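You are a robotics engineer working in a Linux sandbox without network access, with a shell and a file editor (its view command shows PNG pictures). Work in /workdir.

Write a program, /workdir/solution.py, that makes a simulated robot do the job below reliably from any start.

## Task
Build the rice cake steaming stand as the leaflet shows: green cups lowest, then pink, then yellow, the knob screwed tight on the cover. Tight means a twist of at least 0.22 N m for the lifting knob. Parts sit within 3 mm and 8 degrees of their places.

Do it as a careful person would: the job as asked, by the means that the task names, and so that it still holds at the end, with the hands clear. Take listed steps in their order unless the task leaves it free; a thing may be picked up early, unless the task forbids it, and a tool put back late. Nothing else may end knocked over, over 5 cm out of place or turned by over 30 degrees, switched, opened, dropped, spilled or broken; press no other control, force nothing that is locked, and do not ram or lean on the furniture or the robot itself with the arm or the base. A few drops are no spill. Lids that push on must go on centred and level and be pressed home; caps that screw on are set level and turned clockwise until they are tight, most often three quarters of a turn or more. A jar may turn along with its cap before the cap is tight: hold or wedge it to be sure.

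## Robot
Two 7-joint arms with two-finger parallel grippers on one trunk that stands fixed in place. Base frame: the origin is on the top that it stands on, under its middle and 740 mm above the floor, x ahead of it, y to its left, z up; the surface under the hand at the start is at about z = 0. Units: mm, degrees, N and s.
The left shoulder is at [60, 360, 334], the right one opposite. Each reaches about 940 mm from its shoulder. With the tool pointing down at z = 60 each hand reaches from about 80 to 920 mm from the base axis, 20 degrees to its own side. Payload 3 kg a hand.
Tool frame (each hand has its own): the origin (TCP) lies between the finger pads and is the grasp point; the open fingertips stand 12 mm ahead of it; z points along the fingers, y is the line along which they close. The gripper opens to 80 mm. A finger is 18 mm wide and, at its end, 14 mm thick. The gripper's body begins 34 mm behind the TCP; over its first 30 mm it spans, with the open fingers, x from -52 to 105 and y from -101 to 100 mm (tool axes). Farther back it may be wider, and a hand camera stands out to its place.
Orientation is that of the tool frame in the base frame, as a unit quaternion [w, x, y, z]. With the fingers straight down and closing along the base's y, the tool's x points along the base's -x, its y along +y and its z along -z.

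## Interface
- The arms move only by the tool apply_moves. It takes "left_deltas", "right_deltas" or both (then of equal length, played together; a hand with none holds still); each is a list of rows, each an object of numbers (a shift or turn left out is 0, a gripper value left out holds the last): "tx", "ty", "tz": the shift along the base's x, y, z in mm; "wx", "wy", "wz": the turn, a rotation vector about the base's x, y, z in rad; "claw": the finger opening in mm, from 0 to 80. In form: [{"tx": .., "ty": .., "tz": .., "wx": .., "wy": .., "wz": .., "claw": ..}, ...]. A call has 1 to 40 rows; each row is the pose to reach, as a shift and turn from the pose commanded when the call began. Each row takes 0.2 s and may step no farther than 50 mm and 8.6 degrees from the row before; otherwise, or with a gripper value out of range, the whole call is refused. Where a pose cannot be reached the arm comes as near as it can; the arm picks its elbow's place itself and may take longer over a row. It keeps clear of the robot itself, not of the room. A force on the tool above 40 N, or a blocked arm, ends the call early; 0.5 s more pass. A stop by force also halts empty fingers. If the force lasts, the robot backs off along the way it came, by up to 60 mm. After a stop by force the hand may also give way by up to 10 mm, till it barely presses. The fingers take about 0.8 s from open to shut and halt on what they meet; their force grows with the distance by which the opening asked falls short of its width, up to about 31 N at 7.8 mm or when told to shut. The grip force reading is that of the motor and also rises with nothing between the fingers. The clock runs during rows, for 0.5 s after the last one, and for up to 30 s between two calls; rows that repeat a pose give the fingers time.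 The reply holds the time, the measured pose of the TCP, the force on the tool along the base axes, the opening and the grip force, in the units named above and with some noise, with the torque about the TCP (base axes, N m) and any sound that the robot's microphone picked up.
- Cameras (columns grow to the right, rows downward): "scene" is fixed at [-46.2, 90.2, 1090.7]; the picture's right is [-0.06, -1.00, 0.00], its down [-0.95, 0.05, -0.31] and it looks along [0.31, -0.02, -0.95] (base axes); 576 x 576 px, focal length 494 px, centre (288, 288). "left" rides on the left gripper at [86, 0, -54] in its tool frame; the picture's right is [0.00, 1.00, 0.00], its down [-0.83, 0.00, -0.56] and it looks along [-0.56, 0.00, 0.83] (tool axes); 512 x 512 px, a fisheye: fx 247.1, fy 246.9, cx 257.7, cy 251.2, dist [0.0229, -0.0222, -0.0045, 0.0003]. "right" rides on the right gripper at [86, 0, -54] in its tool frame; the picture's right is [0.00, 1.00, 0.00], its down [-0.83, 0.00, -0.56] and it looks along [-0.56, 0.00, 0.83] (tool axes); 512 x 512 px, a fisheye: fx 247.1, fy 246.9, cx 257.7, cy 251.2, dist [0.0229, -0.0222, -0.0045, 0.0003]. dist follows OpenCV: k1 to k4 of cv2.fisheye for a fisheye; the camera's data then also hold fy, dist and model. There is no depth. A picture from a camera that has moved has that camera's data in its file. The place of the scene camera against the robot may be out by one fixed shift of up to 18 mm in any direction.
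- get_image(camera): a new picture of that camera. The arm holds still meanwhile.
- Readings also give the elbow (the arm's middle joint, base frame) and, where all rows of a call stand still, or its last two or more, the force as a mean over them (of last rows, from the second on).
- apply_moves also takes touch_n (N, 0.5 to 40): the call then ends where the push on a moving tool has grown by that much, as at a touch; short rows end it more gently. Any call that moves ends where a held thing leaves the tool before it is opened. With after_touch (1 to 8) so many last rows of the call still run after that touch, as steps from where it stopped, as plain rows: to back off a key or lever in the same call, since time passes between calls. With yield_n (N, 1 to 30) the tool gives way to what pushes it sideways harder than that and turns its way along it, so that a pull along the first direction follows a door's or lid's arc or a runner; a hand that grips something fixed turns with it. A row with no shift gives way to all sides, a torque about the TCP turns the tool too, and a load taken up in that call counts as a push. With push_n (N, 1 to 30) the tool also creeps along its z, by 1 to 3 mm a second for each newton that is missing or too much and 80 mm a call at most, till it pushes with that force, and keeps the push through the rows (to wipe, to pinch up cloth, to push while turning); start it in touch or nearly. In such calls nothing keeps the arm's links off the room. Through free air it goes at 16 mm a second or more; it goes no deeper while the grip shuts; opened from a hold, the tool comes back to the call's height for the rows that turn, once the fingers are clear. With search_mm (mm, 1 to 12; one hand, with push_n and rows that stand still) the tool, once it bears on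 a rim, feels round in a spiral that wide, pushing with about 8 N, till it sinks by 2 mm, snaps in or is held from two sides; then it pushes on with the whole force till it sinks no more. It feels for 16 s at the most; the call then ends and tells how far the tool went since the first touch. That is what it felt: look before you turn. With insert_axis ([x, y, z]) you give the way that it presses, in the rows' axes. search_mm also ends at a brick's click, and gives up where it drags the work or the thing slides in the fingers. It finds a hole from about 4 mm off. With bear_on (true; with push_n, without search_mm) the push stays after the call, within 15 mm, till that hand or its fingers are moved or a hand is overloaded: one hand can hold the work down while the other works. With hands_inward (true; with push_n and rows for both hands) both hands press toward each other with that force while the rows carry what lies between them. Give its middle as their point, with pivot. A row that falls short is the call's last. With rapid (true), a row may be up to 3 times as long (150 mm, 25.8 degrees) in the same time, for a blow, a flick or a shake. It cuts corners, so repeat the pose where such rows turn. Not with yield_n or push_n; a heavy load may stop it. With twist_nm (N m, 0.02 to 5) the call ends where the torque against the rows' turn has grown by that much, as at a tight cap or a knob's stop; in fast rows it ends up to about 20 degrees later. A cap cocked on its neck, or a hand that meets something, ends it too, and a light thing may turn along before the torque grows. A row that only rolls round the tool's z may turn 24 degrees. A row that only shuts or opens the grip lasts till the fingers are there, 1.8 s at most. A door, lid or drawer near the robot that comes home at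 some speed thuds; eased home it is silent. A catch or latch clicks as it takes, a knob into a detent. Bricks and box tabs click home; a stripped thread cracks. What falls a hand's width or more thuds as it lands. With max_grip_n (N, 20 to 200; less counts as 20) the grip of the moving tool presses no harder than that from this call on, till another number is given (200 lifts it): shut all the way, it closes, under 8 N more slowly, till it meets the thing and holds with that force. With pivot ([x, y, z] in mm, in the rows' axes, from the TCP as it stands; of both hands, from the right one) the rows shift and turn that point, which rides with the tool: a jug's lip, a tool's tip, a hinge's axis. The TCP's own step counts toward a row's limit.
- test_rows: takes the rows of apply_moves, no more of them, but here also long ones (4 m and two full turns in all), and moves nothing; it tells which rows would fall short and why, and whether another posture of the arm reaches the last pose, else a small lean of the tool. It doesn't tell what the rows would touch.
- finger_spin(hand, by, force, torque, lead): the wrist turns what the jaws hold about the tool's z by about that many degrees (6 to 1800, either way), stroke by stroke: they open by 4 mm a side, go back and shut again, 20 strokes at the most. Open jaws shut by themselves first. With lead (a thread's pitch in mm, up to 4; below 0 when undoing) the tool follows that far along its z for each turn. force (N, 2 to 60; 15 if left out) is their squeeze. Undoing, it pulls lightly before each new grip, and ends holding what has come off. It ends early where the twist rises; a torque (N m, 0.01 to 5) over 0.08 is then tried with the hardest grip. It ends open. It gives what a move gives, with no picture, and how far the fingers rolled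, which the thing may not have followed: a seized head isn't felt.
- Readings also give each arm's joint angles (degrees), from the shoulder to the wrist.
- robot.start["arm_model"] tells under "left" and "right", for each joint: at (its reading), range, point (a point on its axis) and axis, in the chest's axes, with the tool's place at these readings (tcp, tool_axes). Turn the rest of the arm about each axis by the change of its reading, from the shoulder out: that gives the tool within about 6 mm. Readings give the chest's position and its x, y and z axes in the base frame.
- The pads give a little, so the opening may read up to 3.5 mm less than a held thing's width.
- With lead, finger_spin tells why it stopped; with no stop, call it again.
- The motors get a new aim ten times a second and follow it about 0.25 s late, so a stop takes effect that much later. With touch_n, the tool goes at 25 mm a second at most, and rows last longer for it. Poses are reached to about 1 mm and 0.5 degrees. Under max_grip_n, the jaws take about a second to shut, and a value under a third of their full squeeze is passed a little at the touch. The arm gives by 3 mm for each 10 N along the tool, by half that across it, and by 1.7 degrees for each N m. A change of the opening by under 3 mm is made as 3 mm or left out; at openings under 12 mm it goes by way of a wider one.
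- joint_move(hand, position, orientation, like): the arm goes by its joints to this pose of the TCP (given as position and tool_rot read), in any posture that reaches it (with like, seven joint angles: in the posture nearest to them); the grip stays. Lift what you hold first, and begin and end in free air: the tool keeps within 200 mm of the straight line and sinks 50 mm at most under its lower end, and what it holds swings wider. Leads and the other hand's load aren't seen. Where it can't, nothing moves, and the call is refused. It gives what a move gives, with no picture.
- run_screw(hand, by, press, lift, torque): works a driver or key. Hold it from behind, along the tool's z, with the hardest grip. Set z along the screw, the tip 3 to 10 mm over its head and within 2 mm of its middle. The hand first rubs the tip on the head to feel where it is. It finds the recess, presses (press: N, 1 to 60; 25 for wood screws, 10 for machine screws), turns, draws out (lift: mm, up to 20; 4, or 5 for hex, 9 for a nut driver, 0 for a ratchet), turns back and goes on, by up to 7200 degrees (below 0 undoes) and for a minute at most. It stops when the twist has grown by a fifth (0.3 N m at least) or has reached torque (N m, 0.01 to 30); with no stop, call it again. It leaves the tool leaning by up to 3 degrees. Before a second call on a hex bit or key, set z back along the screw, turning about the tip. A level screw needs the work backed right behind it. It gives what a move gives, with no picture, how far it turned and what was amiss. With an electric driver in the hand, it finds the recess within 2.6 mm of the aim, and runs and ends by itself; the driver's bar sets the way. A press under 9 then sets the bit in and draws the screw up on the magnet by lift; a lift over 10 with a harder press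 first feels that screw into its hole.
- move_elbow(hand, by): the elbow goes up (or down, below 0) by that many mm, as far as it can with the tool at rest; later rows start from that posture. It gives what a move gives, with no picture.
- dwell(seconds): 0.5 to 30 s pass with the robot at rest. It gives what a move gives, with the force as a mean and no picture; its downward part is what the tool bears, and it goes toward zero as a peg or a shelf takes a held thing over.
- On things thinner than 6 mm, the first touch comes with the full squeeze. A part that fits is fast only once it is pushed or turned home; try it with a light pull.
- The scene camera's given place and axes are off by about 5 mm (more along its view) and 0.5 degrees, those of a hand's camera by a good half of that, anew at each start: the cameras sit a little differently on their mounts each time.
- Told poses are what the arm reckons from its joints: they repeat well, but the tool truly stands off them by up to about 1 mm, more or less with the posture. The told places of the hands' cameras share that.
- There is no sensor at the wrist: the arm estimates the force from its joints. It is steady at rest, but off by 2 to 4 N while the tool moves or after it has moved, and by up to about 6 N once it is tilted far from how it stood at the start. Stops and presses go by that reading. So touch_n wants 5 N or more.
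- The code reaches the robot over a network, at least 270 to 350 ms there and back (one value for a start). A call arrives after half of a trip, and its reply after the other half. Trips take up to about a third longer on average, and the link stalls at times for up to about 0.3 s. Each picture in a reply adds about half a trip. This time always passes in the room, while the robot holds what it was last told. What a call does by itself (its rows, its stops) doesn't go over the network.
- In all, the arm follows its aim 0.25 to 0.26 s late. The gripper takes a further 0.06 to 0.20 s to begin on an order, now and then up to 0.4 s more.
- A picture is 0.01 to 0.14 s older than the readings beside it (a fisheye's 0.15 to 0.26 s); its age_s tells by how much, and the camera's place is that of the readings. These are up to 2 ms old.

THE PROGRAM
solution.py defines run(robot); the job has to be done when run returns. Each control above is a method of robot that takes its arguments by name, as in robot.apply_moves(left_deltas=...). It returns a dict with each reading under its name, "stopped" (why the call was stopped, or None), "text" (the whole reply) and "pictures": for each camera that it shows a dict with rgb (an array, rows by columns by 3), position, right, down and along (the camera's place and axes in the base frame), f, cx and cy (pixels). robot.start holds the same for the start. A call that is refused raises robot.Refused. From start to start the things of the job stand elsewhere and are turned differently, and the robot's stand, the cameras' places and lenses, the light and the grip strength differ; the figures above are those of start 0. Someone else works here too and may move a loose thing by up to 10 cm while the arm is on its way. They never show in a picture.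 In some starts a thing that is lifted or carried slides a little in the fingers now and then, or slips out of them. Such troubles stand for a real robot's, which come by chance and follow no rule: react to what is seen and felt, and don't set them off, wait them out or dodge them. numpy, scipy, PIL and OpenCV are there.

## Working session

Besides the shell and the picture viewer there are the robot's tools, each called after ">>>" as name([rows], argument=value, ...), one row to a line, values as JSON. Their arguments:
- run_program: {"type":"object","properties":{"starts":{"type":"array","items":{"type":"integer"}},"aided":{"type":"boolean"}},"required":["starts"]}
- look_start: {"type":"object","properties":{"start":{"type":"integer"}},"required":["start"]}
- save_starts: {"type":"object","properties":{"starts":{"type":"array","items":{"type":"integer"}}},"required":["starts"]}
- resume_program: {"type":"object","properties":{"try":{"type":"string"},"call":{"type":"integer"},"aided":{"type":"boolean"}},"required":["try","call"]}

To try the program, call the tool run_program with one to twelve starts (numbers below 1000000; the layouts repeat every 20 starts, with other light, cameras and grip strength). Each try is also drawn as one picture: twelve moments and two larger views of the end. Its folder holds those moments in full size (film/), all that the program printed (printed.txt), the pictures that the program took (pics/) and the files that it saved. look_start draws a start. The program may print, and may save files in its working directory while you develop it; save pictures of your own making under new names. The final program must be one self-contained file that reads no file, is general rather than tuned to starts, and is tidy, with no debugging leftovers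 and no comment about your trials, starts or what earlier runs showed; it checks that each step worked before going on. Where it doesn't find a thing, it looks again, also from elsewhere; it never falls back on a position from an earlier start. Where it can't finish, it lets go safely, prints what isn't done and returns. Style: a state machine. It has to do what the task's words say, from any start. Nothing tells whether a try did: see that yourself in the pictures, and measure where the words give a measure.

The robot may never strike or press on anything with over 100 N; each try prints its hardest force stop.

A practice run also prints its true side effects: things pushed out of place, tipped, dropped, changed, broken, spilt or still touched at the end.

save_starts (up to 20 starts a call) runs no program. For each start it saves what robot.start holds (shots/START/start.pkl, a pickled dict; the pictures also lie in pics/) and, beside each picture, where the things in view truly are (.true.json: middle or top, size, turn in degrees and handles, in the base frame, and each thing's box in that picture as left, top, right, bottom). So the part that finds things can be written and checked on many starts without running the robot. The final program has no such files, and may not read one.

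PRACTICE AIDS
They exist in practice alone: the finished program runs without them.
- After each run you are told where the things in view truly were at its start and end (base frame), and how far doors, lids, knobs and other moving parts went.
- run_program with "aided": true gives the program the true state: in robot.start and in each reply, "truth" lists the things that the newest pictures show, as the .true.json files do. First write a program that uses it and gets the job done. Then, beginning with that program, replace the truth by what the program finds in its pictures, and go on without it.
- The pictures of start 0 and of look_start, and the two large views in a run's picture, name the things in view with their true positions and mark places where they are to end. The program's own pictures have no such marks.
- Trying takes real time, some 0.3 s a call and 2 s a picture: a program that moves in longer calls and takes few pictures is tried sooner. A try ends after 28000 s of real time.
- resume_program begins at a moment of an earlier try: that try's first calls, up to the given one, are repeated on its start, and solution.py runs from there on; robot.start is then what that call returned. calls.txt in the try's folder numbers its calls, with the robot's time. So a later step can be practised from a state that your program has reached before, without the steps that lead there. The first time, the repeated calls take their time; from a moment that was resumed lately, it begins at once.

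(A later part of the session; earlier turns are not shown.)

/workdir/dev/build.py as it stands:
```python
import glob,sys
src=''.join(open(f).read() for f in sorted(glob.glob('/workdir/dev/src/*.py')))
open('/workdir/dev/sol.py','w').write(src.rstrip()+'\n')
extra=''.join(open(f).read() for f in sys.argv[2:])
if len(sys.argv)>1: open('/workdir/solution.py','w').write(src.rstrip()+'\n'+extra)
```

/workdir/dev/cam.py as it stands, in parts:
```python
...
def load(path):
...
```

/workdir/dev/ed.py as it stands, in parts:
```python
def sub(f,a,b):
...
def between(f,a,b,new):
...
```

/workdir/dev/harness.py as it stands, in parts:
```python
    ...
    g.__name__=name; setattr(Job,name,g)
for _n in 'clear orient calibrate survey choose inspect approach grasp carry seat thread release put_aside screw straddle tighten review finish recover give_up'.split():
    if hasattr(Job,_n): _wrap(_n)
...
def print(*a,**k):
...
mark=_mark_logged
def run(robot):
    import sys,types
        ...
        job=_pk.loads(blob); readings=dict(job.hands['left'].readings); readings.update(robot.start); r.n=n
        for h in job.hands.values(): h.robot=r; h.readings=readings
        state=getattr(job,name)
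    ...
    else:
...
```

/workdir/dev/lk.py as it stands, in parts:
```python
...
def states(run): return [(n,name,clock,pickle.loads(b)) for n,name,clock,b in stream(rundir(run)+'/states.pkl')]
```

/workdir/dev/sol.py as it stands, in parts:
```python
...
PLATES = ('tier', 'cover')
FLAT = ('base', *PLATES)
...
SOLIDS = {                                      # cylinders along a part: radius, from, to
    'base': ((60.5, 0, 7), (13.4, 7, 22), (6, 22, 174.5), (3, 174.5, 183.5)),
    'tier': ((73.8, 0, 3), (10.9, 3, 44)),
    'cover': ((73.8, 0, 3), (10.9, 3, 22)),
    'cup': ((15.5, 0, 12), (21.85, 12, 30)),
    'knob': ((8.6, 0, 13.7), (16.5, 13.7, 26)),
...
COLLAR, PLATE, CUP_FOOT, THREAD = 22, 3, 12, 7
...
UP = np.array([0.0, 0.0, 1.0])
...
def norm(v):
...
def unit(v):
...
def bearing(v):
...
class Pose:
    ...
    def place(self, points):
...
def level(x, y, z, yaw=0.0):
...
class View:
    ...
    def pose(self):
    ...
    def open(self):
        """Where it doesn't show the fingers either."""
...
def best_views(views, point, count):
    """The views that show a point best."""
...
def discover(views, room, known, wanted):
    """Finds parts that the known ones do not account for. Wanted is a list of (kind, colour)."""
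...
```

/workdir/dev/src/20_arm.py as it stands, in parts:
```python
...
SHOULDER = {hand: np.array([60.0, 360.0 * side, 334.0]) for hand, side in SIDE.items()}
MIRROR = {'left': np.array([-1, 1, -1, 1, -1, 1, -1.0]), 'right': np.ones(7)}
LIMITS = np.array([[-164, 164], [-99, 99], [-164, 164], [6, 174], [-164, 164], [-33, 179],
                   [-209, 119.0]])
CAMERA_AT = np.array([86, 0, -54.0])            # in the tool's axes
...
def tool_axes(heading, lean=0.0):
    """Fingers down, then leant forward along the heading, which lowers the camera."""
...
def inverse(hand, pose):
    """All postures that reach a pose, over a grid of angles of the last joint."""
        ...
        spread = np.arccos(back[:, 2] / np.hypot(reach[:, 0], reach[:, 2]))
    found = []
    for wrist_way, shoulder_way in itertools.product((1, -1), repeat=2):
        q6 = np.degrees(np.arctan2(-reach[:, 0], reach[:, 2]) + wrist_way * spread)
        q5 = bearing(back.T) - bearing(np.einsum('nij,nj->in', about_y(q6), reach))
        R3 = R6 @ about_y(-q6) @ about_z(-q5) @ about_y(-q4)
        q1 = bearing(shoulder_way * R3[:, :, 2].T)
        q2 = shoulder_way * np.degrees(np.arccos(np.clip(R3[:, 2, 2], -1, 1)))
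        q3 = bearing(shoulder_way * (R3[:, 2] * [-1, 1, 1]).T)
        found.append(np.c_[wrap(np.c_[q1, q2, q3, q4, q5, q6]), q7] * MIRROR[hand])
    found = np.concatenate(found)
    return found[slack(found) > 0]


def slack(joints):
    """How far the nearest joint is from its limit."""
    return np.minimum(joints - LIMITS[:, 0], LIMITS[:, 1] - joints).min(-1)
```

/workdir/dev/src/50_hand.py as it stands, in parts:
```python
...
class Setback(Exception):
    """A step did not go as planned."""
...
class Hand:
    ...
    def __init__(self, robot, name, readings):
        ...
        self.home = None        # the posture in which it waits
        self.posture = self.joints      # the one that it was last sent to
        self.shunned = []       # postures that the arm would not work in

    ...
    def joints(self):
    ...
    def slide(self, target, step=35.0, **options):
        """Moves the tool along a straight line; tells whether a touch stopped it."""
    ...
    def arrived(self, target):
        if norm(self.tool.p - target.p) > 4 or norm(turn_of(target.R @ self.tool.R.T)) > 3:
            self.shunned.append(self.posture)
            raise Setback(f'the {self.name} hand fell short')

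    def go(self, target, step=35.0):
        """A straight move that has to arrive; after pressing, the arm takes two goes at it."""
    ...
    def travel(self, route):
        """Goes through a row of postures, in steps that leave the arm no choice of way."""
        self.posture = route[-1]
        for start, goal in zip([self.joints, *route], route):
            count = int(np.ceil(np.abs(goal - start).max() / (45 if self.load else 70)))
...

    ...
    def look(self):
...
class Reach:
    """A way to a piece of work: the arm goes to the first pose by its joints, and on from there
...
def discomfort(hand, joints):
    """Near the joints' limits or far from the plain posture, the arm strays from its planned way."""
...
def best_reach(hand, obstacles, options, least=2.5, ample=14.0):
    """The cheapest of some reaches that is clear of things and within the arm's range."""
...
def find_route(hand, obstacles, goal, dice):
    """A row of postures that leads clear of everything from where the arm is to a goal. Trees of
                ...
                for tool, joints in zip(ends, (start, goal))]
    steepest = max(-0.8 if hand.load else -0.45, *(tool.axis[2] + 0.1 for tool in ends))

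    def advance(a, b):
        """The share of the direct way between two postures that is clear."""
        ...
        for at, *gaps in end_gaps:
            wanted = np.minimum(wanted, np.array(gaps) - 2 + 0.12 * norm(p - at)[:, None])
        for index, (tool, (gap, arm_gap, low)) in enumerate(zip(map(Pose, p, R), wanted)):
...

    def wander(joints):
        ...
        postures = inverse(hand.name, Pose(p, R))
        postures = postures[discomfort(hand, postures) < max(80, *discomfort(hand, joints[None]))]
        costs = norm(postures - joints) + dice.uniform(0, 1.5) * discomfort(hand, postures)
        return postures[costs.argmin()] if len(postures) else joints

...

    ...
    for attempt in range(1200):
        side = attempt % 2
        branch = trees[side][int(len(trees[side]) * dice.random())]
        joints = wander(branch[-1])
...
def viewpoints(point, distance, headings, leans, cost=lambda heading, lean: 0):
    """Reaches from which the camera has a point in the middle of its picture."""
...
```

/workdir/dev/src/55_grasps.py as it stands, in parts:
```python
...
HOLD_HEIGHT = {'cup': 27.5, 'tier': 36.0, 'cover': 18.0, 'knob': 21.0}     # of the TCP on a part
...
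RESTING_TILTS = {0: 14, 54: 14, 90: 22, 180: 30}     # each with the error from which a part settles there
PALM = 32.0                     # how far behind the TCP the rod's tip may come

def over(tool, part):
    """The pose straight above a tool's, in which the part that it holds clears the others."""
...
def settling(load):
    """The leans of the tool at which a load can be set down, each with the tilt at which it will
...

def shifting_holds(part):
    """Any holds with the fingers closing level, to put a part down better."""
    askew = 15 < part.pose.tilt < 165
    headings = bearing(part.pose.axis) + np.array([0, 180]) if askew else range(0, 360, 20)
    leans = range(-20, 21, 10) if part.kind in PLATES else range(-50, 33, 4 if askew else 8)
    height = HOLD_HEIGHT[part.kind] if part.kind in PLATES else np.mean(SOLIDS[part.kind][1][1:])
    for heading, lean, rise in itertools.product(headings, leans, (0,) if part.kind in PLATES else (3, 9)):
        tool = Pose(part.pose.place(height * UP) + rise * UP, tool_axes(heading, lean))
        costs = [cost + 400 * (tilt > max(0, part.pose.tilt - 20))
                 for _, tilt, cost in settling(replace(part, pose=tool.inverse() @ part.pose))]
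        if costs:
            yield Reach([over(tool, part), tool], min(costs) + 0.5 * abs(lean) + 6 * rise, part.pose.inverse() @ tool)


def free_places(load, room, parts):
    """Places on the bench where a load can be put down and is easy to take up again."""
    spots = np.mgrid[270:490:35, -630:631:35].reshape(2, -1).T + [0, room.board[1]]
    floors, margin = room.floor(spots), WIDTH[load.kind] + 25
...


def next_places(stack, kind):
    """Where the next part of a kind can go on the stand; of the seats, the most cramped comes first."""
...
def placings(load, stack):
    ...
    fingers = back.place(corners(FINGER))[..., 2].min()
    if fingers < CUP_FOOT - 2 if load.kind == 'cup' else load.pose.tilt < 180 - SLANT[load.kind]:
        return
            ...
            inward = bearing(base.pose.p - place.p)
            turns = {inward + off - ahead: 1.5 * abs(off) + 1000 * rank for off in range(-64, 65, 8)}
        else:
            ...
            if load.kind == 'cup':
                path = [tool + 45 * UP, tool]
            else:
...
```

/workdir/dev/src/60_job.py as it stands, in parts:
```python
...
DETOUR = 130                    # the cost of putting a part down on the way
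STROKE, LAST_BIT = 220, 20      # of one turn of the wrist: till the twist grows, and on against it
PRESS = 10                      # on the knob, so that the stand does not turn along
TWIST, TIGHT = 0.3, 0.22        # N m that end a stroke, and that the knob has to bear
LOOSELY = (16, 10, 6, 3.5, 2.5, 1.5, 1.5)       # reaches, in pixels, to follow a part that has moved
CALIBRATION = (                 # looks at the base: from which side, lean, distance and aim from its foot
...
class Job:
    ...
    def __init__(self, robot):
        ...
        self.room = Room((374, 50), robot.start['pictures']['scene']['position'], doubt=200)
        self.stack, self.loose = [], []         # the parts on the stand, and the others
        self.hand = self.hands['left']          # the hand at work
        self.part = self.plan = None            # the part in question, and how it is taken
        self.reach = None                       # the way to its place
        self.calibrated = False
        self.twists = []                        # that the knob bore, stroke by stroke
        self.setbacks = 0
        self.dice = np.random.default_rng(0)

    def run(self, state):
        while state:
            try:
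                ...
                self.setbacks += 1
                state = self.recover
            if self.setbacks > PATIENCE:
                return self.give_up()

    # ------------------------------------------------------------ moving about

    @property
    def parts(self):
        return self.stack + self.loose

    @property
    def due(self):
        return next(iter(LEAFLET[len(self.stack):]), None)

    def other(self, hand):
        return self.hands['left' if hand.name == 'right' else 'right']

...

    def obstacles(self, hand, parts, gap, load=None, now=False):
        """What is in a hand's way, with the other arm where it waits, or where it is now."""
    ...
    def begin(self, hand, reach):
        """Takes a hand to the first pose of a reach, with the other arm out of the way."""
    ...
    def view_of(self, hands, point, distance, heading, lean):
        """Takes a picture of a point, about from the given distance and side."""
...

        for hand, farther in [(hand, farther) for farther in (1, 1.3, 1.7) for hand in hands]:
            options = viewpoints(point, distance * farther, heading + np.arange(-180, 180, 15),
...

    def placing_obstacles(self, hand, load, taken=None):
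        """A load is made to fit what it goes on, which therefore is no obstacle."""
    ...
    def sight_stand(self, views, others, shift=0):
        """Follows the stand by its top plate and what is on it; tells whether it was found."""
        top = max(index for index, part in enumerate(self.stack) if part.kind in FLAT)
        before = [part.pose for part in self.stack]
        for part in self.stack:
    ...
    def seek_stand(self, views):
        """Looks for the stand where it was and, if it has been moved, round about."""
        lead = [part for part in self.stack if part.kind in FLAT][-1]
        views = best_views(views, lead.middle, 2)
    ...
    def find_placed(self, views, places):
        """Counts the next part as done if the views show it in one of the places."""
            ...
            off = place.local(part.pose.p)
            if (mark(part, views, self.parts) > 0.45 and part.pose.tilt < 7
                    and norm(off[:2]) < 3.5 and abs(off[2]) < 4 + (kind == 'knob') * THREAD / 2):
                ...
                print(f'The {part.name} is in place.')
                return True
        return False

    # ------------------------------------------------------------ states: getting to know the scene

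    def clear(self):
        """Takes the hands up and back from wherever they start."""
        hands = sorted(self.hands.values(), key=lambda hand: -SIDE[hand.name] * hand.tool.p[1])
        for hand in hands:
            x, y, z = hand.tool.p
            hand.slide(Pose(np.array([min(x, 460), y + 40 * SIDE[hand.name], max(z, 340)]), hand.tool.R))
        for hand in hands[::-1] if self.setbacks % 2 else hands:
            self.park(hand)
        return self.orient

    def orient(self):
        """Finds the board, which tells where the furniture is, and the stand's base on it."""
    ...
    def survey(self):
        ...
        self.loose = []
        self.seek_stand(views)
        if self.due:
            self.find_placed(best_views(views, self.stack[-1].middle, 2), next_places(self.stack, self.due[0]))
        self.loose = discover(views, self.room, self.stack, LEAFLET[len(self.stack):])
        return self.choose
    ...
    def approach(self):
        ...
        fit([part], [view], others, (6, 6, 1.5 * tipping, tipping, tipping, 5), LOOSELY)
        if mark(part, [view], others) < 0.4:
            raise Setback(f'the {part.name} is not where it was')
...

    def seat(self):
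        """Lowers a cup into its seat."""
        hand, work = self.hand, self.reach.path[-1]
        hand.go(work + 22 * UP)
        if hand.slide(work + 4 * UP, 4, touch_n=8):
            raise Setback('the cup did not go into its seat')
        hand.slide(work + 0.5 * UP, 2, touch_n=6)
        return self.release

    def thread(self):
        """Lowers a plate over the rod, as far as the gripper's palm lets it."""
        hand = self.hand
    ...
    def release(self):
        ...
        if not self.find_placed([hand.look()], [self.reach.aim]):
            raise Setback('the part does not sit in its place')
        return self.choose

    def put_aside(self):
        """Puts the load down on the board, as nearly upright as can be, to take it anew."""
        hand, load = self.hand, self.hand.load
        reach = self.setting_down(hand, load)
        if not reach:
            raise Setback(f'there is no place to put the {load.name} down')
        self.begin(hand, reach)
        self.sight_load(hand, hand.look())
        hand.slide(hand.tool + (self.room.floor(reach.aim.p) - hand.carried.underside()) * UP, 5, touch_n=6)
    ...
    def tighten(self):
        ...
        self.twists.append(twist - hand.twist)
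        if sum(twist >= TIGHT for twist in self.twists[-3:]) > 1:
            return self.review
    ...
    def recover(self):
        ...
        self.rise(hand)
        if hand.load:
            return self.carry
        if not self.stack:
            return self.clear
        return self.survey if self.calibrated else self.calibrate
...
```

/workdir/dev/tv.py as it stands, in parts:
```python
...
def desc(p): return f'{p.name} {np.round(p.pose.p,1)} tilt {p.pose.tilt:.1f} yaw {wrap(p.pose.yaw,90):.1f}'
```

```bash
cd /workdir/dev; cat ed.py; cat > /tmp/e.py <<'E'
from ed import *
sub('20_arm.py',"""LIMITS = np.array([[-164, 164], [-99, 99], [-164, 164], [6, 174], [-164, 164], [-33, 179],
                   [-209, 119.0]])""","""LIMITS = np.array([                             # the part of each joint's range that is used
    [-164, 164], [-99, 99], [-135, 135], [6, 174], [-130, 130], [-33, 179], [-209, 119.0]])""")
# holds rolled about the part's axis
between('55_grasps.py',"def shifting_holds","def free_places",'''def shifting_holds(part):
    """Any holds with the fingers closing about level, to put a part down better."""
    askew = 15 < part.pose.tilt < 165
    headings = bearing(part.pose.axis) + np.array([0, 180]) if askew else range(0, 360, 20)
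    leans = range(-20, 21, 10) if part.kind in PLATES else range(-50, 33, 4 if askew else 8)
    height = HOLD_HEIGHT[part.kind] if part.kind in PLATES else np.mean(SOLIDS[part.kind][1][1:])
    for heading, lean, rise in itertools.product(headings, leans, (0,) if part.kind in PLATES else (3, 9)):
        hold = part.pose.inverse() @ Pose(part.pose.place(height * UP) + rise * UP, tool_axes(heading, lean))
        costs = [cost + 400 * (tilt > max(0, part.pose.tilt - 20))
                 for _, tilt, cost in settling(replace(part, pose=hold.inverse()))]
        for roll in (0, -9, 9, -18, 18)[:5 if askew else 1] if costs else ():
            aim = level(0, 0, 0, roll) @ hold
            tool = part.pose @ aim
            yield Reach([over(tool, part), tool], min(costs) + 0.5 * abs(lean) + 6 * rise + 8 * abs(roll), aim)


''')
sub('55_grasps.py',"turns = {inward + off - ahead: 1.5 * abs(off) + 1000 * rank for off in range(-64, 65, 8)}",
 "turns = {inward + off - ahead: 1.5 * min(abs(off), 80) + 1000 * rank for off in range(-176, 180, 8)}")
sub('55_grasps.py',"path = [tool + 45 * UP, tool]","path = [tool + 45 * UP, tool + CUP_DROP * UP]")
sub('55_grasps.py',"PALM = 32.0 ","CUP_DROP = 10.0                 # a cup is let go with its toe just in the seat, and centres itself\nPALM = 32.0 ")
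sub('55_grasps.py',"if fingers < CUP_FOOT - 2 if","if fingers < CUP_FOOT - 5 if")
# routes
sub('50_hand.py',"""            wanted = np.minimum(wanted, np.array(gaps) - 2 + 0.12 * norm(p - at)[:, None])""",
"""            wanted = np.minimum(wanted, np.array(gaps) - 2 + widening * norm(p - at)[:, None])""")
sub('50_hand.py',"""    steepest = max(""","""    widening = np.full(3, 0.12)     # how fast the room must grow with the distance from a cramped end
    steepest = max(""")
sub('50_hand.py',"""        side = attempt % 2
""","""        if attempt % 200 == 199:
            widening *= [0.8, 0.4, 0.8]
        side = attempt % 2
""")
between('60_job.py',"        for hand, farther in [(hand, farther)","    def placing_obstacles",'''        found = []
        for farther, hand in itertools.product((1, 1.3, 1.7), hands):
            options = viewpoints(point, distance * farther, heading + np.arange(-180, 180, 15),
                                 lean + np.array([0, -12, 12, 24]), cost)
            reach = best_reach(hand, self.obstacles(hand, self.parts, hand.gap), options, 15, 30)
            if reach:
                found.append((reach.cost + 150 * farther, hand, reach))
                if reach.cost < 170:
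                    break
        if not found:
            raise Setback('no place was found to look from')
        _, hand, reach = min(found, key=lambda option: option[0])
        self.begin(hand, reach)
        return hand.look()

''')
# progress and recounting
sub('60_job.py',"""        self.setbacks = 0
        self.dice""","""        self.setbacks = self.record = 0         # since the stand had more parts than ever, and how many
        self.dice""")
sub('60_job.py',"""                state = self.recover
            if self.setbacks""","""                state = self.recover
            if len(self.stack) > self.record:
                self.setbacks, self.record = 0, len(self.stack)
            if self.setbacks""")
sub('60_job.py',"""                self.setbacks = 0
                print(f'The {part.name} is in place.')
                return True
        return False
""",'''                return True
        return False

    def recount(self):
        """Looks down on the stand and tells anew what lies on its top plate. Gives the view."""
        hands, spot = (self.hand, self.other(self.hand)), self.stack[self.top].pose.p + 20 * UP
        view = self.view_of(hands, spot, max(200, 260 - spot[2]), bearing(spot - SHOULDER[self.hand.name]), -25)
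        if self.due and self.due[0] != 'cup':
            self.find_placed([view], next_places(self.stack, self.due[0]))
        if self.stack[self.top].kind == 'tier':
            del self.stack[self.top + 1:]
            self.sight_stand([view], self.parts)
            while self.due[0] == 'cup' and self.find_placed([view], next_places(self.stack, 'cup')):
                pass
        return view
''')
sub('60_job.py',"""            if (mark(part, views, self.parts) > 0.45 and part.pose.tilt < 7""","""            if (mark(part, views, self.parts) > (0.3 if kind == 'cup' else 0.45) and part.pose.tilt < 7""")
sub('60_job.py',"""    def other(self, hand):""",'''    @property
    def top(self):
        """The index of the stand's top plate."""
        return max(index for index, part in enumerate(self.stack) if part.kind in FLAT)

    def other(self, hand):''')
sub('60_job.py',"""        top = max(index for index, part in enumerate(self.stack) if part.kind in FLAT)
        before = [part.pose for part in self.stack]""","""        top, before = self.top, [part.pose for part in self.stack]""")
sub('60_job.py',"lead = [part for part in self.stack if part.kind in FLAT][-1]","lead = self.stack[self.top]")
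sub('60_job.py',"""        self.loose = []
        self.seek_stand(views)
        if self.due:
            self.find_placed(best_views(views, self.stack[-1].middle, 2), next_places(self.stack, self.due[0]))
        self.loose = discover(""","""        self.seek_stand(views)
        if self.setbacks:
            views.append(self.recount())
        self.loose = discover(""")
sub('60_job.py',"if mark(part, [view], others) < 0.4:","if mark(part, [view], others) < 0.25:")
between('60_job.py',"    def seat(self):","    def thread(self):",'''    def seat(self):
        """Lowers a cup into its seat. It is not pressed there: that would jolt the others out."""
        hand, work = self.hand, self.reach.path[-1]
        work += SHORTFALL * unit(work.R[:, 0] * [1, 1, 0])
        hand.go(work + 12 * UP)
        if hand.slide(work, 3, touch_n=6) and hand.tool.p[2] > work.p[2] + 5:
            self.plan.direct = False
            raise Setback('the cup did not go into its seat')
        return self.release

''')
sub('60_job.py',"LOOSELY = (16","SHORTFALL = 1.2                 # by which a held cup seems nearer to the camera than it is\nLOOSELY = (16")
sub('60_job.py',"""            raise Setback('the part does not sit in its place')
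        return self.choose
""",'''            raise Setback('the part does not sit in its place')
        print(f'The {self.stack[-1].name} is in place.')
        return self.audit if self.stack[-1].kind == 'cup' and self.due[0] != 'cup' else self.choose

    def audit(self):
        """Makes sure that all four cups of a tier still sit in their seats before they are covered."""
        self.recount()
        if self.due[0] == 'cup':
            raise Setback('a cup has left its seat')
        return self.choose
''')
sub('60_job.py',"""        if hand.load:
            return self.carry
        if not self.stack:""","""        if hand.load:
            self.plan.direct &= self.setbacks < 3
            return self.carry
        if not self.stack:""")
sub('60_job.py',"STROKE, LAST_BIT = 220, 20 ","STROKE, LAST_BIT = 226, 14 ")
sub('60_job.py',"TWIST, TIGHT = 0.3, 0.22        # N m that end a stroke, and that the knob has to bear","TWIST, TIGHT = 0.3, 0.22        # N m that end a stroke, and that the knob has to bear\nTWIST_DOUBT = 0.05              # of a single reading")
sub('60_job.py',"if sum(twist >= TIGHT for twist in self.twists[-3:]) > 1:","if self.twists[-1] >= TIGHT + TWIST_DOUBT or sum(twist >= TIGHT for twist in self.twists[-3:]) > 1:")
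E
PYTHONPATH=. python3 /tmp/e.py; sed -i "s/release put_aside/release audit put_aside/" harness.py; python3 build.py; cat /tmp/pl.sh; cat t_plan.py
```

```text
def sub(f,a,b):
    f='/workdir/dev/src/'+f if not f.startswith('/') else f
    s=open(f).read(); assert s.count(a)==1,(f,a,s.count(a)); open(f,'w').write(s.replace(a,b))
def between(f,a,b,new):
    f='/workdir/dev/src/'+f
    s=open(f).read(); i=s.index(a); j=s.index(b,i) if b else len(s); open(f,'w').write(s[:i]+new+s[j:])
cd /workdir/dev; for s in "$@"; do echo $s; done | OMP_NUM_THREADS=1 OPENBLAS_NUM_THREADS=1 xargs -P2 -n1 timeout 200 python3 t_plan.py
from t_lay import *
import os
class Fake:
    class Refused(Exception): pass
    def __init__(s,start): s.start=start; s.r=dict(start); s.n=0; s.trav=0
    worst=0
    def put(s,h,q):
        s.minslack=min(getattr(s,'minslack',99),slack(q)); s.maxtw=max(getattr(s,'maxtw',0),np.abs(q[[2,4]]).max())
        p,R=forward(h,q); s.trav+=np.abs(q-s.r[h+'_joint angles']).max(); s.n+=1
        s.r.update({h+'_position':p,h+'_tool_rot':np.roll(Rotation.from_matrix(R).as_quat(),1),h+'_joint angles':q}); return dict(s.r,stopped=None)
    def joint_move(s,hand,like,**k): return s.put(hand,np.array(like))
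    def apply_moves(s,**k):
        h='left' if 'left_deltas' in k else 'right'; row=k[h+'_deltas'][-1]; H=s.job.hands[h]
        if 'claw' in row:
            s.n+=1; s.r[h+'_finger_gap']=row['claw'] or HOLD_WIDTH[s.job.part.kind]; return dict(s.r,stopped=None)
        T=H.tool; T=Pose(T.p+[row['tx'],row['ty'],row['tz']],turn(np.degrees([row['wx'],row['wy'],row['wz']]))@T.R)
        Q=inverse(h,T)
        if not len(Q): return dict(s.r,stopped=None)
        return s.put(h,Q[norm(Q-H.joints).argmin()])
sol.Hand.look=lambda s:None
sol.fit=lambda *a,**k:None; sol.mark=lambda *a:1; sol.missing=lambda *a:False; sol.bore_yaw=lambda *a:0; sol.find_tip=lambda *a:(None,0)
class J(Job):
    def sight_load(s,*a): pass
    def orient(s):
        for hand in s.hands.values(): s.view_of([hand], np.array([526, SIDE[hand.name]*110, BOARD_TOP]), 420, 0, -10)
        s.room=Room(s.b,s.room.tripod); s.stack=[p for p in s.F if p.kind=='base']
        for h in s.hands.values(): h.home=None
        return s.calibrate
    def survey(s):
        sol.discover=lambda *a:list(s.keep); sol.best_views=lambda *a:[]
        s.keep=s.loose or [p for p in s.F if p.kind!='base']; s.find_placed=lambda *a:False
        r=Job.survey(s); del s.find_placed; return r
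    def inspect(s):
        sol.identify=lambda *a,**k:(s.part,1); return Job.inspect(s)
    def grasp(s):
        s.notes.append(f'{s.hand.name[0]}{s.plan.cost:.0f}'); V and print('  ',len(s.stack),s.notes[-1],desc(s.part),s.plan.direct,flush=True) if os.environ.get('W') else 0; return Job.grasp(s)
    def carry(s):
        r=Job.carry(s)
        if r==s.put_aside: s.notes[-1]+=f'[shift {desc(s.part)}]'
        return r
    def screw(s): s.stack.append(s.hand.load); return None
V=os.environ.get('V')
_go=sol.Hand.grip
def grip(h,o,**k):
    d=discomfort(h,h.joints[None])[0]
    if V and d>float(V) and (o==0 or h.load): print('     ',len(job.stack),'take' if o==0 else 'put ',h.name[0],job.part.name,np.round(h.tool.p).astype(int).tolist(),np.round(h.joints).astype(int).tolist(),f'lean {180-h.tool.tilt:.0f} dis {d:.0f}')
    return _go(h,o,**k)
sol.Hand.grip=grip
_tr=sol.Hand.travel
def travel(h,route):
    d=discomfort(h,np.array(route))
    if V and len(route)>1 and d[:-1].max()>max(float(V),d[-1]+50,discomfort(h,h.joints[None])[0]+50): print('     ',len(job.stack),'  via',h.name[0],np.round(route[d[:-1].argmax()]).astype(int).tolist(),round(d[:-1].max()))
    return _tr(h,route)
sol.Hand.travel=travel
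_fr=sol.find_route
def fr(hand,obstacles,goal,dice):
    t=time.time()
    try: return _fr(hand,obstacles,goal,dice)
    except Setback:
        pickle.dump((hand.name,hand.joints,hand.load,obstacles,goal),open(f'/tmp/rf_{s}_{len(job.stack)}_{hand.name}.pkl','wb')); raise
sol.find_route=fr
sol.print=lambda *a:(print('   ',len(job.stack),*a) if not a[0].startswith('The') else None)
for s in map(int,sys.argv[1:]):
    d=pickle.load(open(f'/workdir/shots/{s}/start.pkl','rb')); r=Fake(d); job=r.job=J(r); job.b,job.F=layout(s); job.notes=[]
    for p in job.F: p.checked=p.kind in FLAT or (p.kind=='cup' and p.pose.tilt<5)
    t=time.time(); job.run(job.clear)
    print(s,len(job.stack),f'{time.time()-t:.0f}s calls {r.n} trav {r.trav:.0f} slack {r.minslack:.0f} twist {r.maxtw:.0f}',*job.notes,flush=True)
```

```bash
cd /workdir/dev; cat > /tmp/e.py <<'E'
from ed import *
sub('60_job.py',"""        if self.due and self.due[0] != 'cup':
            self.find_placed([view], next_places(self.stack, self.due[0]))
        if self.stack[self.top].kind == 'tier':
            del self.stack[self.top + 1:]
            self.sight_stand([view], self.parts)
""","""        if self.due and self.due[0] != 'cup':
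            self.find_placed([view], next_places(self.stack, self.due[0]))
        if self.stack[self.top].kind == 'tier':
            self.sight_stand([view], self.parts)
            del self.stack[self.top + 1:]
""")
sub('/workdir/dev/t_plan.py',"    def inspect(s):","""    def seek_stand(s,v): pass
    def recount(s):
        spot=s.stack[s.top].pose.p+20*UP
        return s.view_of((s.hand,s.other(s.hand)), spot, max(200, 260 - spot[2]), bearing(spot - SHOULDER[s.hand.name]), -25)
    def inspect(s):""")
E
PYTHONPATH=. python3 /tmp/e.py; python3 build.py; time bash /tmp/pl.sh 7 4 5 0 1 2 3 6 8 9 10 11 12 13 14 15 16 17 18 19 2>&1 | sed -E 's/\[shift ([a-z ]+) \[[^]]*\] tilt ([0-9]+)[^]]*\]/[\1 \2]/g' | cut -c1-330
```

```text
4 18 42s calls 345 trav 8631 slack 0 twist 125 r66 r169 l187 r180 r677[green cup 55] r101 l69 r203 r89 r138 l130 l624 r162 r64 r97 r611 r63 l87
7 18 58s calls 357 trav 8781 slack 3 twist 75 l364 r334 r179 l216 r203 l600 r327 r146 l184 r111 l589[tier 0] r75 r260 r102 l142 r79 l230[cover 0] r75 r191
0 18 35s calls 319 trav 7104 slack 0 twist 124 r77 r210 r98 r121 r121 l86 r202 r96 r103 r391[pink cup 0] r75 l626 r171 r92 r67 r78 l91 r83
5 18 63s calls 405 trav 10237 slack 0 twist 128 l72 l237 r224 l338[green cup 0] r138 l792[green cup 90] r149 l73 l223 l117 r133 r130 r362[tier 10] l35 l243 r174 r119 r1094[yellow cup 54] l70 l54 l121
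1 18 36s calls 321 trav 7695 slack 3 twist 126 r59 r172 r110 r187 l189 l41 r199 r115 r118 r124 l597 r163 l100 r101 l107 l43 l62
2 18 38s calls 308 trav 7632 slack 0 twist 109 r62 l223 r116 l208 r525 l50 l207 l103 l173 r125 r184 l196 r96 l123 r99 r60 r66
3 18 45s calls 344 trav 7820 slack 10 twist 80 r59 r174 r94 r189 l188 l50 r196 r87 r171 l137 r315 r157 r73 r112 l1088[yellow cup 54] r71 r61 l636[knob 94] r182
6 18 47s calls 333 trav 7992 slack 3 twist 122 l86 r206 r131 l204 l144 r159 r185 r103 r114 r106 l496 r174 r74 r128 l111 l66 l516[knob 63] r47
8 18 42s calls 318 trav 7559 slack 11 twist 81 r62 l207 r116 r151 l163 l34 l186 l114 r198 r619[pink cup 0] r82 r85 l197 r108 l132 l119 l40 r75
9 18 46s calls 372 trav 9444 slack 0 twist 104 r62 l198 r110 l520[green cup 55] l103 r564 l54 l194 r112 l179 l997[pink cup 54] r152 r234 l203 l98 l132 r100 r76 r77
10 18 46s calls 333 trav 8668 slack 0 twist 104 r110 l312 r119 l203 r522 r125 l283 l125 l174 r117 r216 r257 r129 l163 r98 r91 r107
11 18 37s calls 348 trav 8647 slack 2 twist 123 r59 r194 l127 r128 r128 l69 r194 r99 r122 l1054[pink cup 55] r146 l550 r172 r69 r95 l269 r84 l80
12 18 43s calls 305 trav 7143 slack 11 twist 96 r64 l214 l127 l176 l219 l31 l207 l103 l173 r126 r189 l196 r97 r187 l193 l34 r58
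13 18 44s calls 332 trav 7570 slack 11 twist 96 r59 r177 r88 r261 l475[green cup 55] r132 l65 r195 r91 r117 l132 r237 r169 r68 r97 r131 l72 l79
14 18 56s calls 449 trav 11602 slack 11 twist 85 r56 l197 r192 l273 l519[green cup 55] r131 l59 l193 r195 r113 l1131[pink cup 54] l151 r245 r184 l164 l97 r61 r61 l1400[knob 179] l1101[knob 179] l1015[knob 98] l1054[knob 54] l26
15 18 46s calls 371 trav 9275 slack 1 twist 103 r83 r170 l120 r244 l410[pink cup 0] l1211[green cup 55] l190 l45 r198 r84 r127 r132 l804[tier 0] r90 r145 l113 r116 r85 r77 l81
16 18 48s calls 373 trav 9126 slack 4 twist 122 r132 r206 r130 l164 l602[green cup 54] r77 l133 r211 r113 l134 l113 l492 r180 r78 l133 r508[yellow cup 55] r44 r113 r121
17 18 46s calls 358 trav 9013 slack 9 twist 91 r63 l211 l128 r185 r209 l47 l191 r103 l163 r114 r457[tier 10] l51 l194 l105 r198 r1132[yellow cup 38] r195 l58 r114
18 18 40s calls 331 trav 8019 slack 3 twist 126 r71 r175 r113 r121 r170 l67 r191 r97 r132 l220 l592 r167 r68 r88 r317 r61 r91
19 18 41s calls 319 trav 7448 slack 0 twist 124 l48 l191 l108 l200 l241 r124 l218 r106 r156 r632 r497[tier 10] l77 l184 r109 l148 r95 r60 r75
real	7m34.194s
user	14m59.680s
sys	0m1.796s
```

```bash
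cd /workdir/dev; (V=150 python3 t_plan.py 1 2 10| cut -c1-150) & (V=150 python3 t_plan.py 4 19 6 | cut -c1-150 > /tmp/o2); wait; cat /tmp/o2
```

```text
      11 take l tier [251, 447, 50] [92, -20, -110, 167, 116, -10, -17] lean 10 dis 440
1 18 36s calls 321 trav 7695 slack 3 twist 126 r59 r172 r110 r187 l189 l41 r199 r115 r118 r124 l597 r163 l100 r101 l107 l43 l62
      5 take r green cup [209, -480, 27] [-131, -46, 109, 168, 81, 66, -205] lean 26 dis 408
2 18 35s calls 308 trav 7632 slack 0 twist 109 r62 l223 r116 l208 r525 l50 l207 l103 l173 r125 r184 l196 r96 l123 r99 r60 r66
      5 take r green cup [247, -448, 41] [-114, -35, 104, 169, 73, 53, -203] lean 22 dis 338
10 18 45s calls 333 trav 8668 slack 0 twist 104 r110 l312 r119 l203 r522 r125 l283 l125 l174 r117 r216 r257 r129 l163 r98 r91 r107
      11 take l tier [250, 441, 50] [62, 16, -45, 174, 101, 3, -163] lean 10 dis 415
      15 take r yellow cup [235, -398, 26] [47, 56, -65, 164, 86, 97, -29] lean 49 dis 185
4 18 43s calls 345 trav 8631 slack 0 twist 125 r66 r169 l187 r180 r677[shift green cup [205.3 -58.   10.4] tilt 55.0 yaw 0.0] r101 l69 r203 r89 r138 l
      10 take r pink cup [199, -468, 30] [50, 36, -71, 171, 74, 56, -208] lean 26 dis 330
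19 18 38s calls 319 trav 7448 slack 0 twist 124 l48 l191 l108 l200 l241 r124 l218 r106 r156 r632 r497[shift tier [254.6 374.6  11.6] tilt 10.1 yaw -31
      11 take l tier [278, 452, 50] [52, 9, -56, 171, 110, 13, 42] lean 10 dis 372
6 18 46s calls 333 trav 7992 slack 3 twist 122 l86 r206 r131 l204 l144 r159 r185 r103 r114 r106 l496 r174 r74 r128 l111 l66 l516[shift knob [538.6 118
```

```bash
cd /workdir/dev; cat > t_pc.py <<'E'
from lk import *
for run in sys.argv[1:]:
    for n,name,c,j in states(run):
        if name=='grasp' and j.plan.cost>330:
            print(run[-7:],len(j.stack),j.hand.name[0],desc(j.part),round(j.plan.cost),j.plan.direct,np.round(j.hand.joints).astype(int).tolist())
E
python3 t_pc.py 024_start{0,1,2,3,4,5,6,7,9}
```

```text
_start0 10 r pink cup [186.9  44.   -0. ] tilt 0.0 yaw 0.1 394 False [51, 8, 13, 156, -49, 4, 52]
_start0 11 l tier [235.8 471.4  14. ] tilt 0.0 yaw 28.3 495 True [-25, 2, -29, 162, -150, -22, -134]
_start1 11 l tier [250.4 447.7  13.9] tilt 0.0 yaw 29.4 480 True [-15, 2, -31, 161, -151, -22, -134]
_start2 5 r green cup [ 208.8 -479.9    0. ] tilt 0.0 yaw -0.1 529 True [-107, -41, 76, 174, 61, 69, -193]
_start3 11 l tier [277.2 387.5  14. ] tilt 0.0 yaw 3.5 439 True [3, 2, -31, 161, -148, -21, -126]
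_start3 15 l yellow cup [ 212.2 -353.4    9.2] tilt 52.7 yaw 1.6 1106 False [42, 71, 47, 65, -1, 71, 72]
_start4 5 l green cup [207.2 -59.5   7.8] tilt 52.2 yaw -8.5 637 False [-4, 28, 68, 145, -32, 35, 80]
_start4 11 l tier [249.9 441.5  14. ] tilt 0.0 yaw 40.7 480 True [-18, 2, -26, 162, -151, -22, -131]
_start5 5 l green cup [ 196.1 -274.5   21.5] tilt 90.2 yaw -1.6 1296 False [55, 45, 19, 92, 28, 64, 52]
_start5 5 l green cup [355.7  54.   34. ] tilt 89.0 yaw -0.4 777 False [26, 7, 21, 153, -2, 22, 49]
_start5 11 r tier [213.5 238.1  13. ] tilt 10.6 yaw 24.4 373 False [34, 40, 42, 107, -9, 49, -104]
_start5 15 r yellow cup [ 203.7 -494.     8.4] tilt 52.2 yaw -16.5 1061 False [-104, 0, 68, 162, -12, 67, -4]
_start6 11 l tier [278.8 452.3  14.1] tilt 0.0 yaw -4.0 416 True [-13, 3, -30, 160, -145, -21, -120]
_start6 17 l knob [539.8 119.3  10. ] tilt 62.6 yaw -0.7 465 False [15, 24, 10, 125, -6, 33, -150]
_start7 1 l tier [529.8 595.9  14. ] tilt 0.0 yaw -12.1 352 True [-13, 22, -14, 124, 8, 45, -4]
_start7 3 l green cup [ 279.6 -181.3    6.6] tilt 38.7 yaw 17.4 593 True [42, 34, 28, 109, -19, 50, 17]
_start7 6 l tier [208.2 607.7  11.9] tilt 10.0 yaw -26.5 592 True [-108, -21, 53, 170, 48, 38, -27]
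_start7 7 l pink cup [374.1 132.9  14. ] tilt 0.0 yaw 1.1 670 True [-9, 8, 43, 151, -4, 35, -162]
_start9 4 l green cup [ 222.5 -433.1   14. ] tilt 0.0 yaw -0.0 545 False [52, 65, 32, 68, 30, 41, 81]
```

```bash
cd /workdir/dev; cat > /tmp/e.py <<'E'
from ed import *
sub('20_arm.py',"""LIMITS = np.array([                             # the part of each joint's range that is used
    [-164, 164], [-99, 99], [-135, 135], [6, 174], [-130, 130], [-33, 179], [-209, 119.0]])""","""LIMITS = np.array([[-164, 164], [-99, 99], [-164, 164], [6, 174], [-164, 164], [-33, 179],
                   [-209, 119.0]])""")
E
PYTHONPATH=. python3 /tmp/e.py; python3 build.py; cat > t_r2.py <<'E'
from lk import *
import time
C=pickle.load(open('/tmp/routes.pkl','rb'))
for i in (0,4,5,10,11,13,20,21):
    t,h,ob,goal=C[i]; o=[]
    for seed in range(3):
        t0=time.time(); sh=list(h.shunned)
        try: r=find_route(h,ob,goal,np.random.default_rng(seed)); o.append(f'{len(r)}/{time.time()-t0:.0f}s')
        except Setback: o.append('FAIL')
        h.shunned=sh
    print(t,*o,flush=True)
E
python3 t_r2.py; cat > /tmp/e.py <<'E'
from ed import *
sub('50_hand.py',"        postures = postures[discomfort(hand, postures) < max(80, *discomfort(hand, joints[None]))]\n        costs = norm(postures - joints) + dice.uniform(0, 1.5) * discomfort(hand, postures)",
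"        postures = postures[discomfort(hand, postures) < max(80, *1.1 * discomfort(hand, joints[None]))]\n        costs = norm(postures - joints) + 1.5 * dice.random() ** 2 * np.minimum(discomfort(hand, postures), 300)")
E
PYTHONPATH=. python3 /tmp/e.py; python3 build.py; python3 t_r2.py
```

```text
('7', 75, 'carry') 3/5s 4/3s 4/4s
('7', 193, 'carry') FAIL FAIL FAIL
('7', 194, 'carry') FAIL FAIL FAIL
('7', 209, 'approach') FAIL FAIL FAIL
('7', 209, 'survey') FAIL 2/14s 2/10s
('7', 209, 'survey') FAIL FAIL FAIL
('5', 65, 'inspect') 3/7s 4/7s 3/7s
('5', 75, 'inspect') FAIL FAIL 3/11s
('7', 75, 'carry') 4/7s 4/4s 4/3s
('7', 193, 'carry') FAIL FAIL FAIL
('7', 194, 'carry') 2/5s FAIL FAIL
('7', 209, 'approach') FAIL 2/18s 2/8s
('7', 209, 'survey') 3/15s 2/10s FAIL
('7', 209, 'survey') 2/16s FAIL 3/15s
('5', 65, 'inspect') FAIL FAIL 4/13s
Still running in the background as job /tmp/bash_jobs.1000/3115d9f560c6 (pid 8364).
```

```bash
cd /workdir/dev; kill -- -$(cat /tmp/bash_jobs.1000/3115d9f560c6/pid) 2>/dev/null; cat > /tmp/e.py <<'E'
from ed import *
sub('50_hand.py',"""        if attempt % 200 == 199:
            widening *= [0.8, 0.4, 0.8]
        side = attempt % 2
""","""        if attempt % 200 == 100:
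            widening *= [0.8, 0.4, 0.8]
            branch = [start]
            for joints in hand.trail[::-1]:         # the way that it came by may lead out again
                if advance(branch[-1], joints) == 1:
                    branch = [*branch, joints]
                    trees[0].append(branch)
        side = attempt % 2
""")
sub('50_hand.py',"""        self.posture = self.joints      # the one that it was last sent to
""","""        self.trail = [self.joints]      # the postures that it last went through
""")
sub('50_hand.py',"self.shunned.append(self.posture)","self.shunned.append(self.trail[-1])")
sub('50_hand.py',"""        self.posture = route[-1]
        for start, goal in zip([self.joints, *route], route):""","""        self.trail = [self.joints, *route]
        for start, goal in zip(self.trail, route):""")
sub('/workdir/dev/harness.py',"for h in job.hands.values(): h.robot=r; h.readings=readings","for h in job.hands.values(): h.robot=r; h.readings=readings; h.__dict__.setdefault('trail',[h.joints])")
E
PYTHONPATH=. python3 /tmp/e.py; python3 build.py x harness.py; bash /tmp/pl.sh 7 4 5 14 2>&1 | sed -E 's/\[shift ([a-z ]+) \[[^]]*\] tilt ([0-9]+)[^]]*\]/[\1 \2]/g' | cut -c1-330
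```

```text
4 18 45s calls 340 trav 8452 slack 5 twist 153 r66 r169 l187 r180 r677[green cup 55] r101 l69 r203 r89 r138 l130 l476 r162 r64 r97 r611 r63 l87
7 18 58s calls 359 trav 8784 slack 3 twist 75 l364 r334 r179 l216 r203 l600 r327 r146 l184 r111 l589[tier 0] r75 r260 r102 l142 r79 l230[cover 0] r75 r191
5 18 61s calls 404 trav 10181 slack 0 twist 164 l72 l237 r224 l338[green cup 0] r138 l792[green cup 90] r149 l73 l223 l117 r133 r130 r362[tier 10] l35 l243 r174 r119 r937[yellow cup 54] l70 l54 l121
14 18 56s calls 459 trav 11467 slack 11 twist 78 r56 l197 r192 l273 l519[green cup 55] r131 l59 l193 r195 r113 l1131[pink cup 54] l151 r245 r184 l164 l97 r61 r61 l1400[knob 179] l1101[knob 179] l1015[knob 98] l1054[knob 54] l26
```

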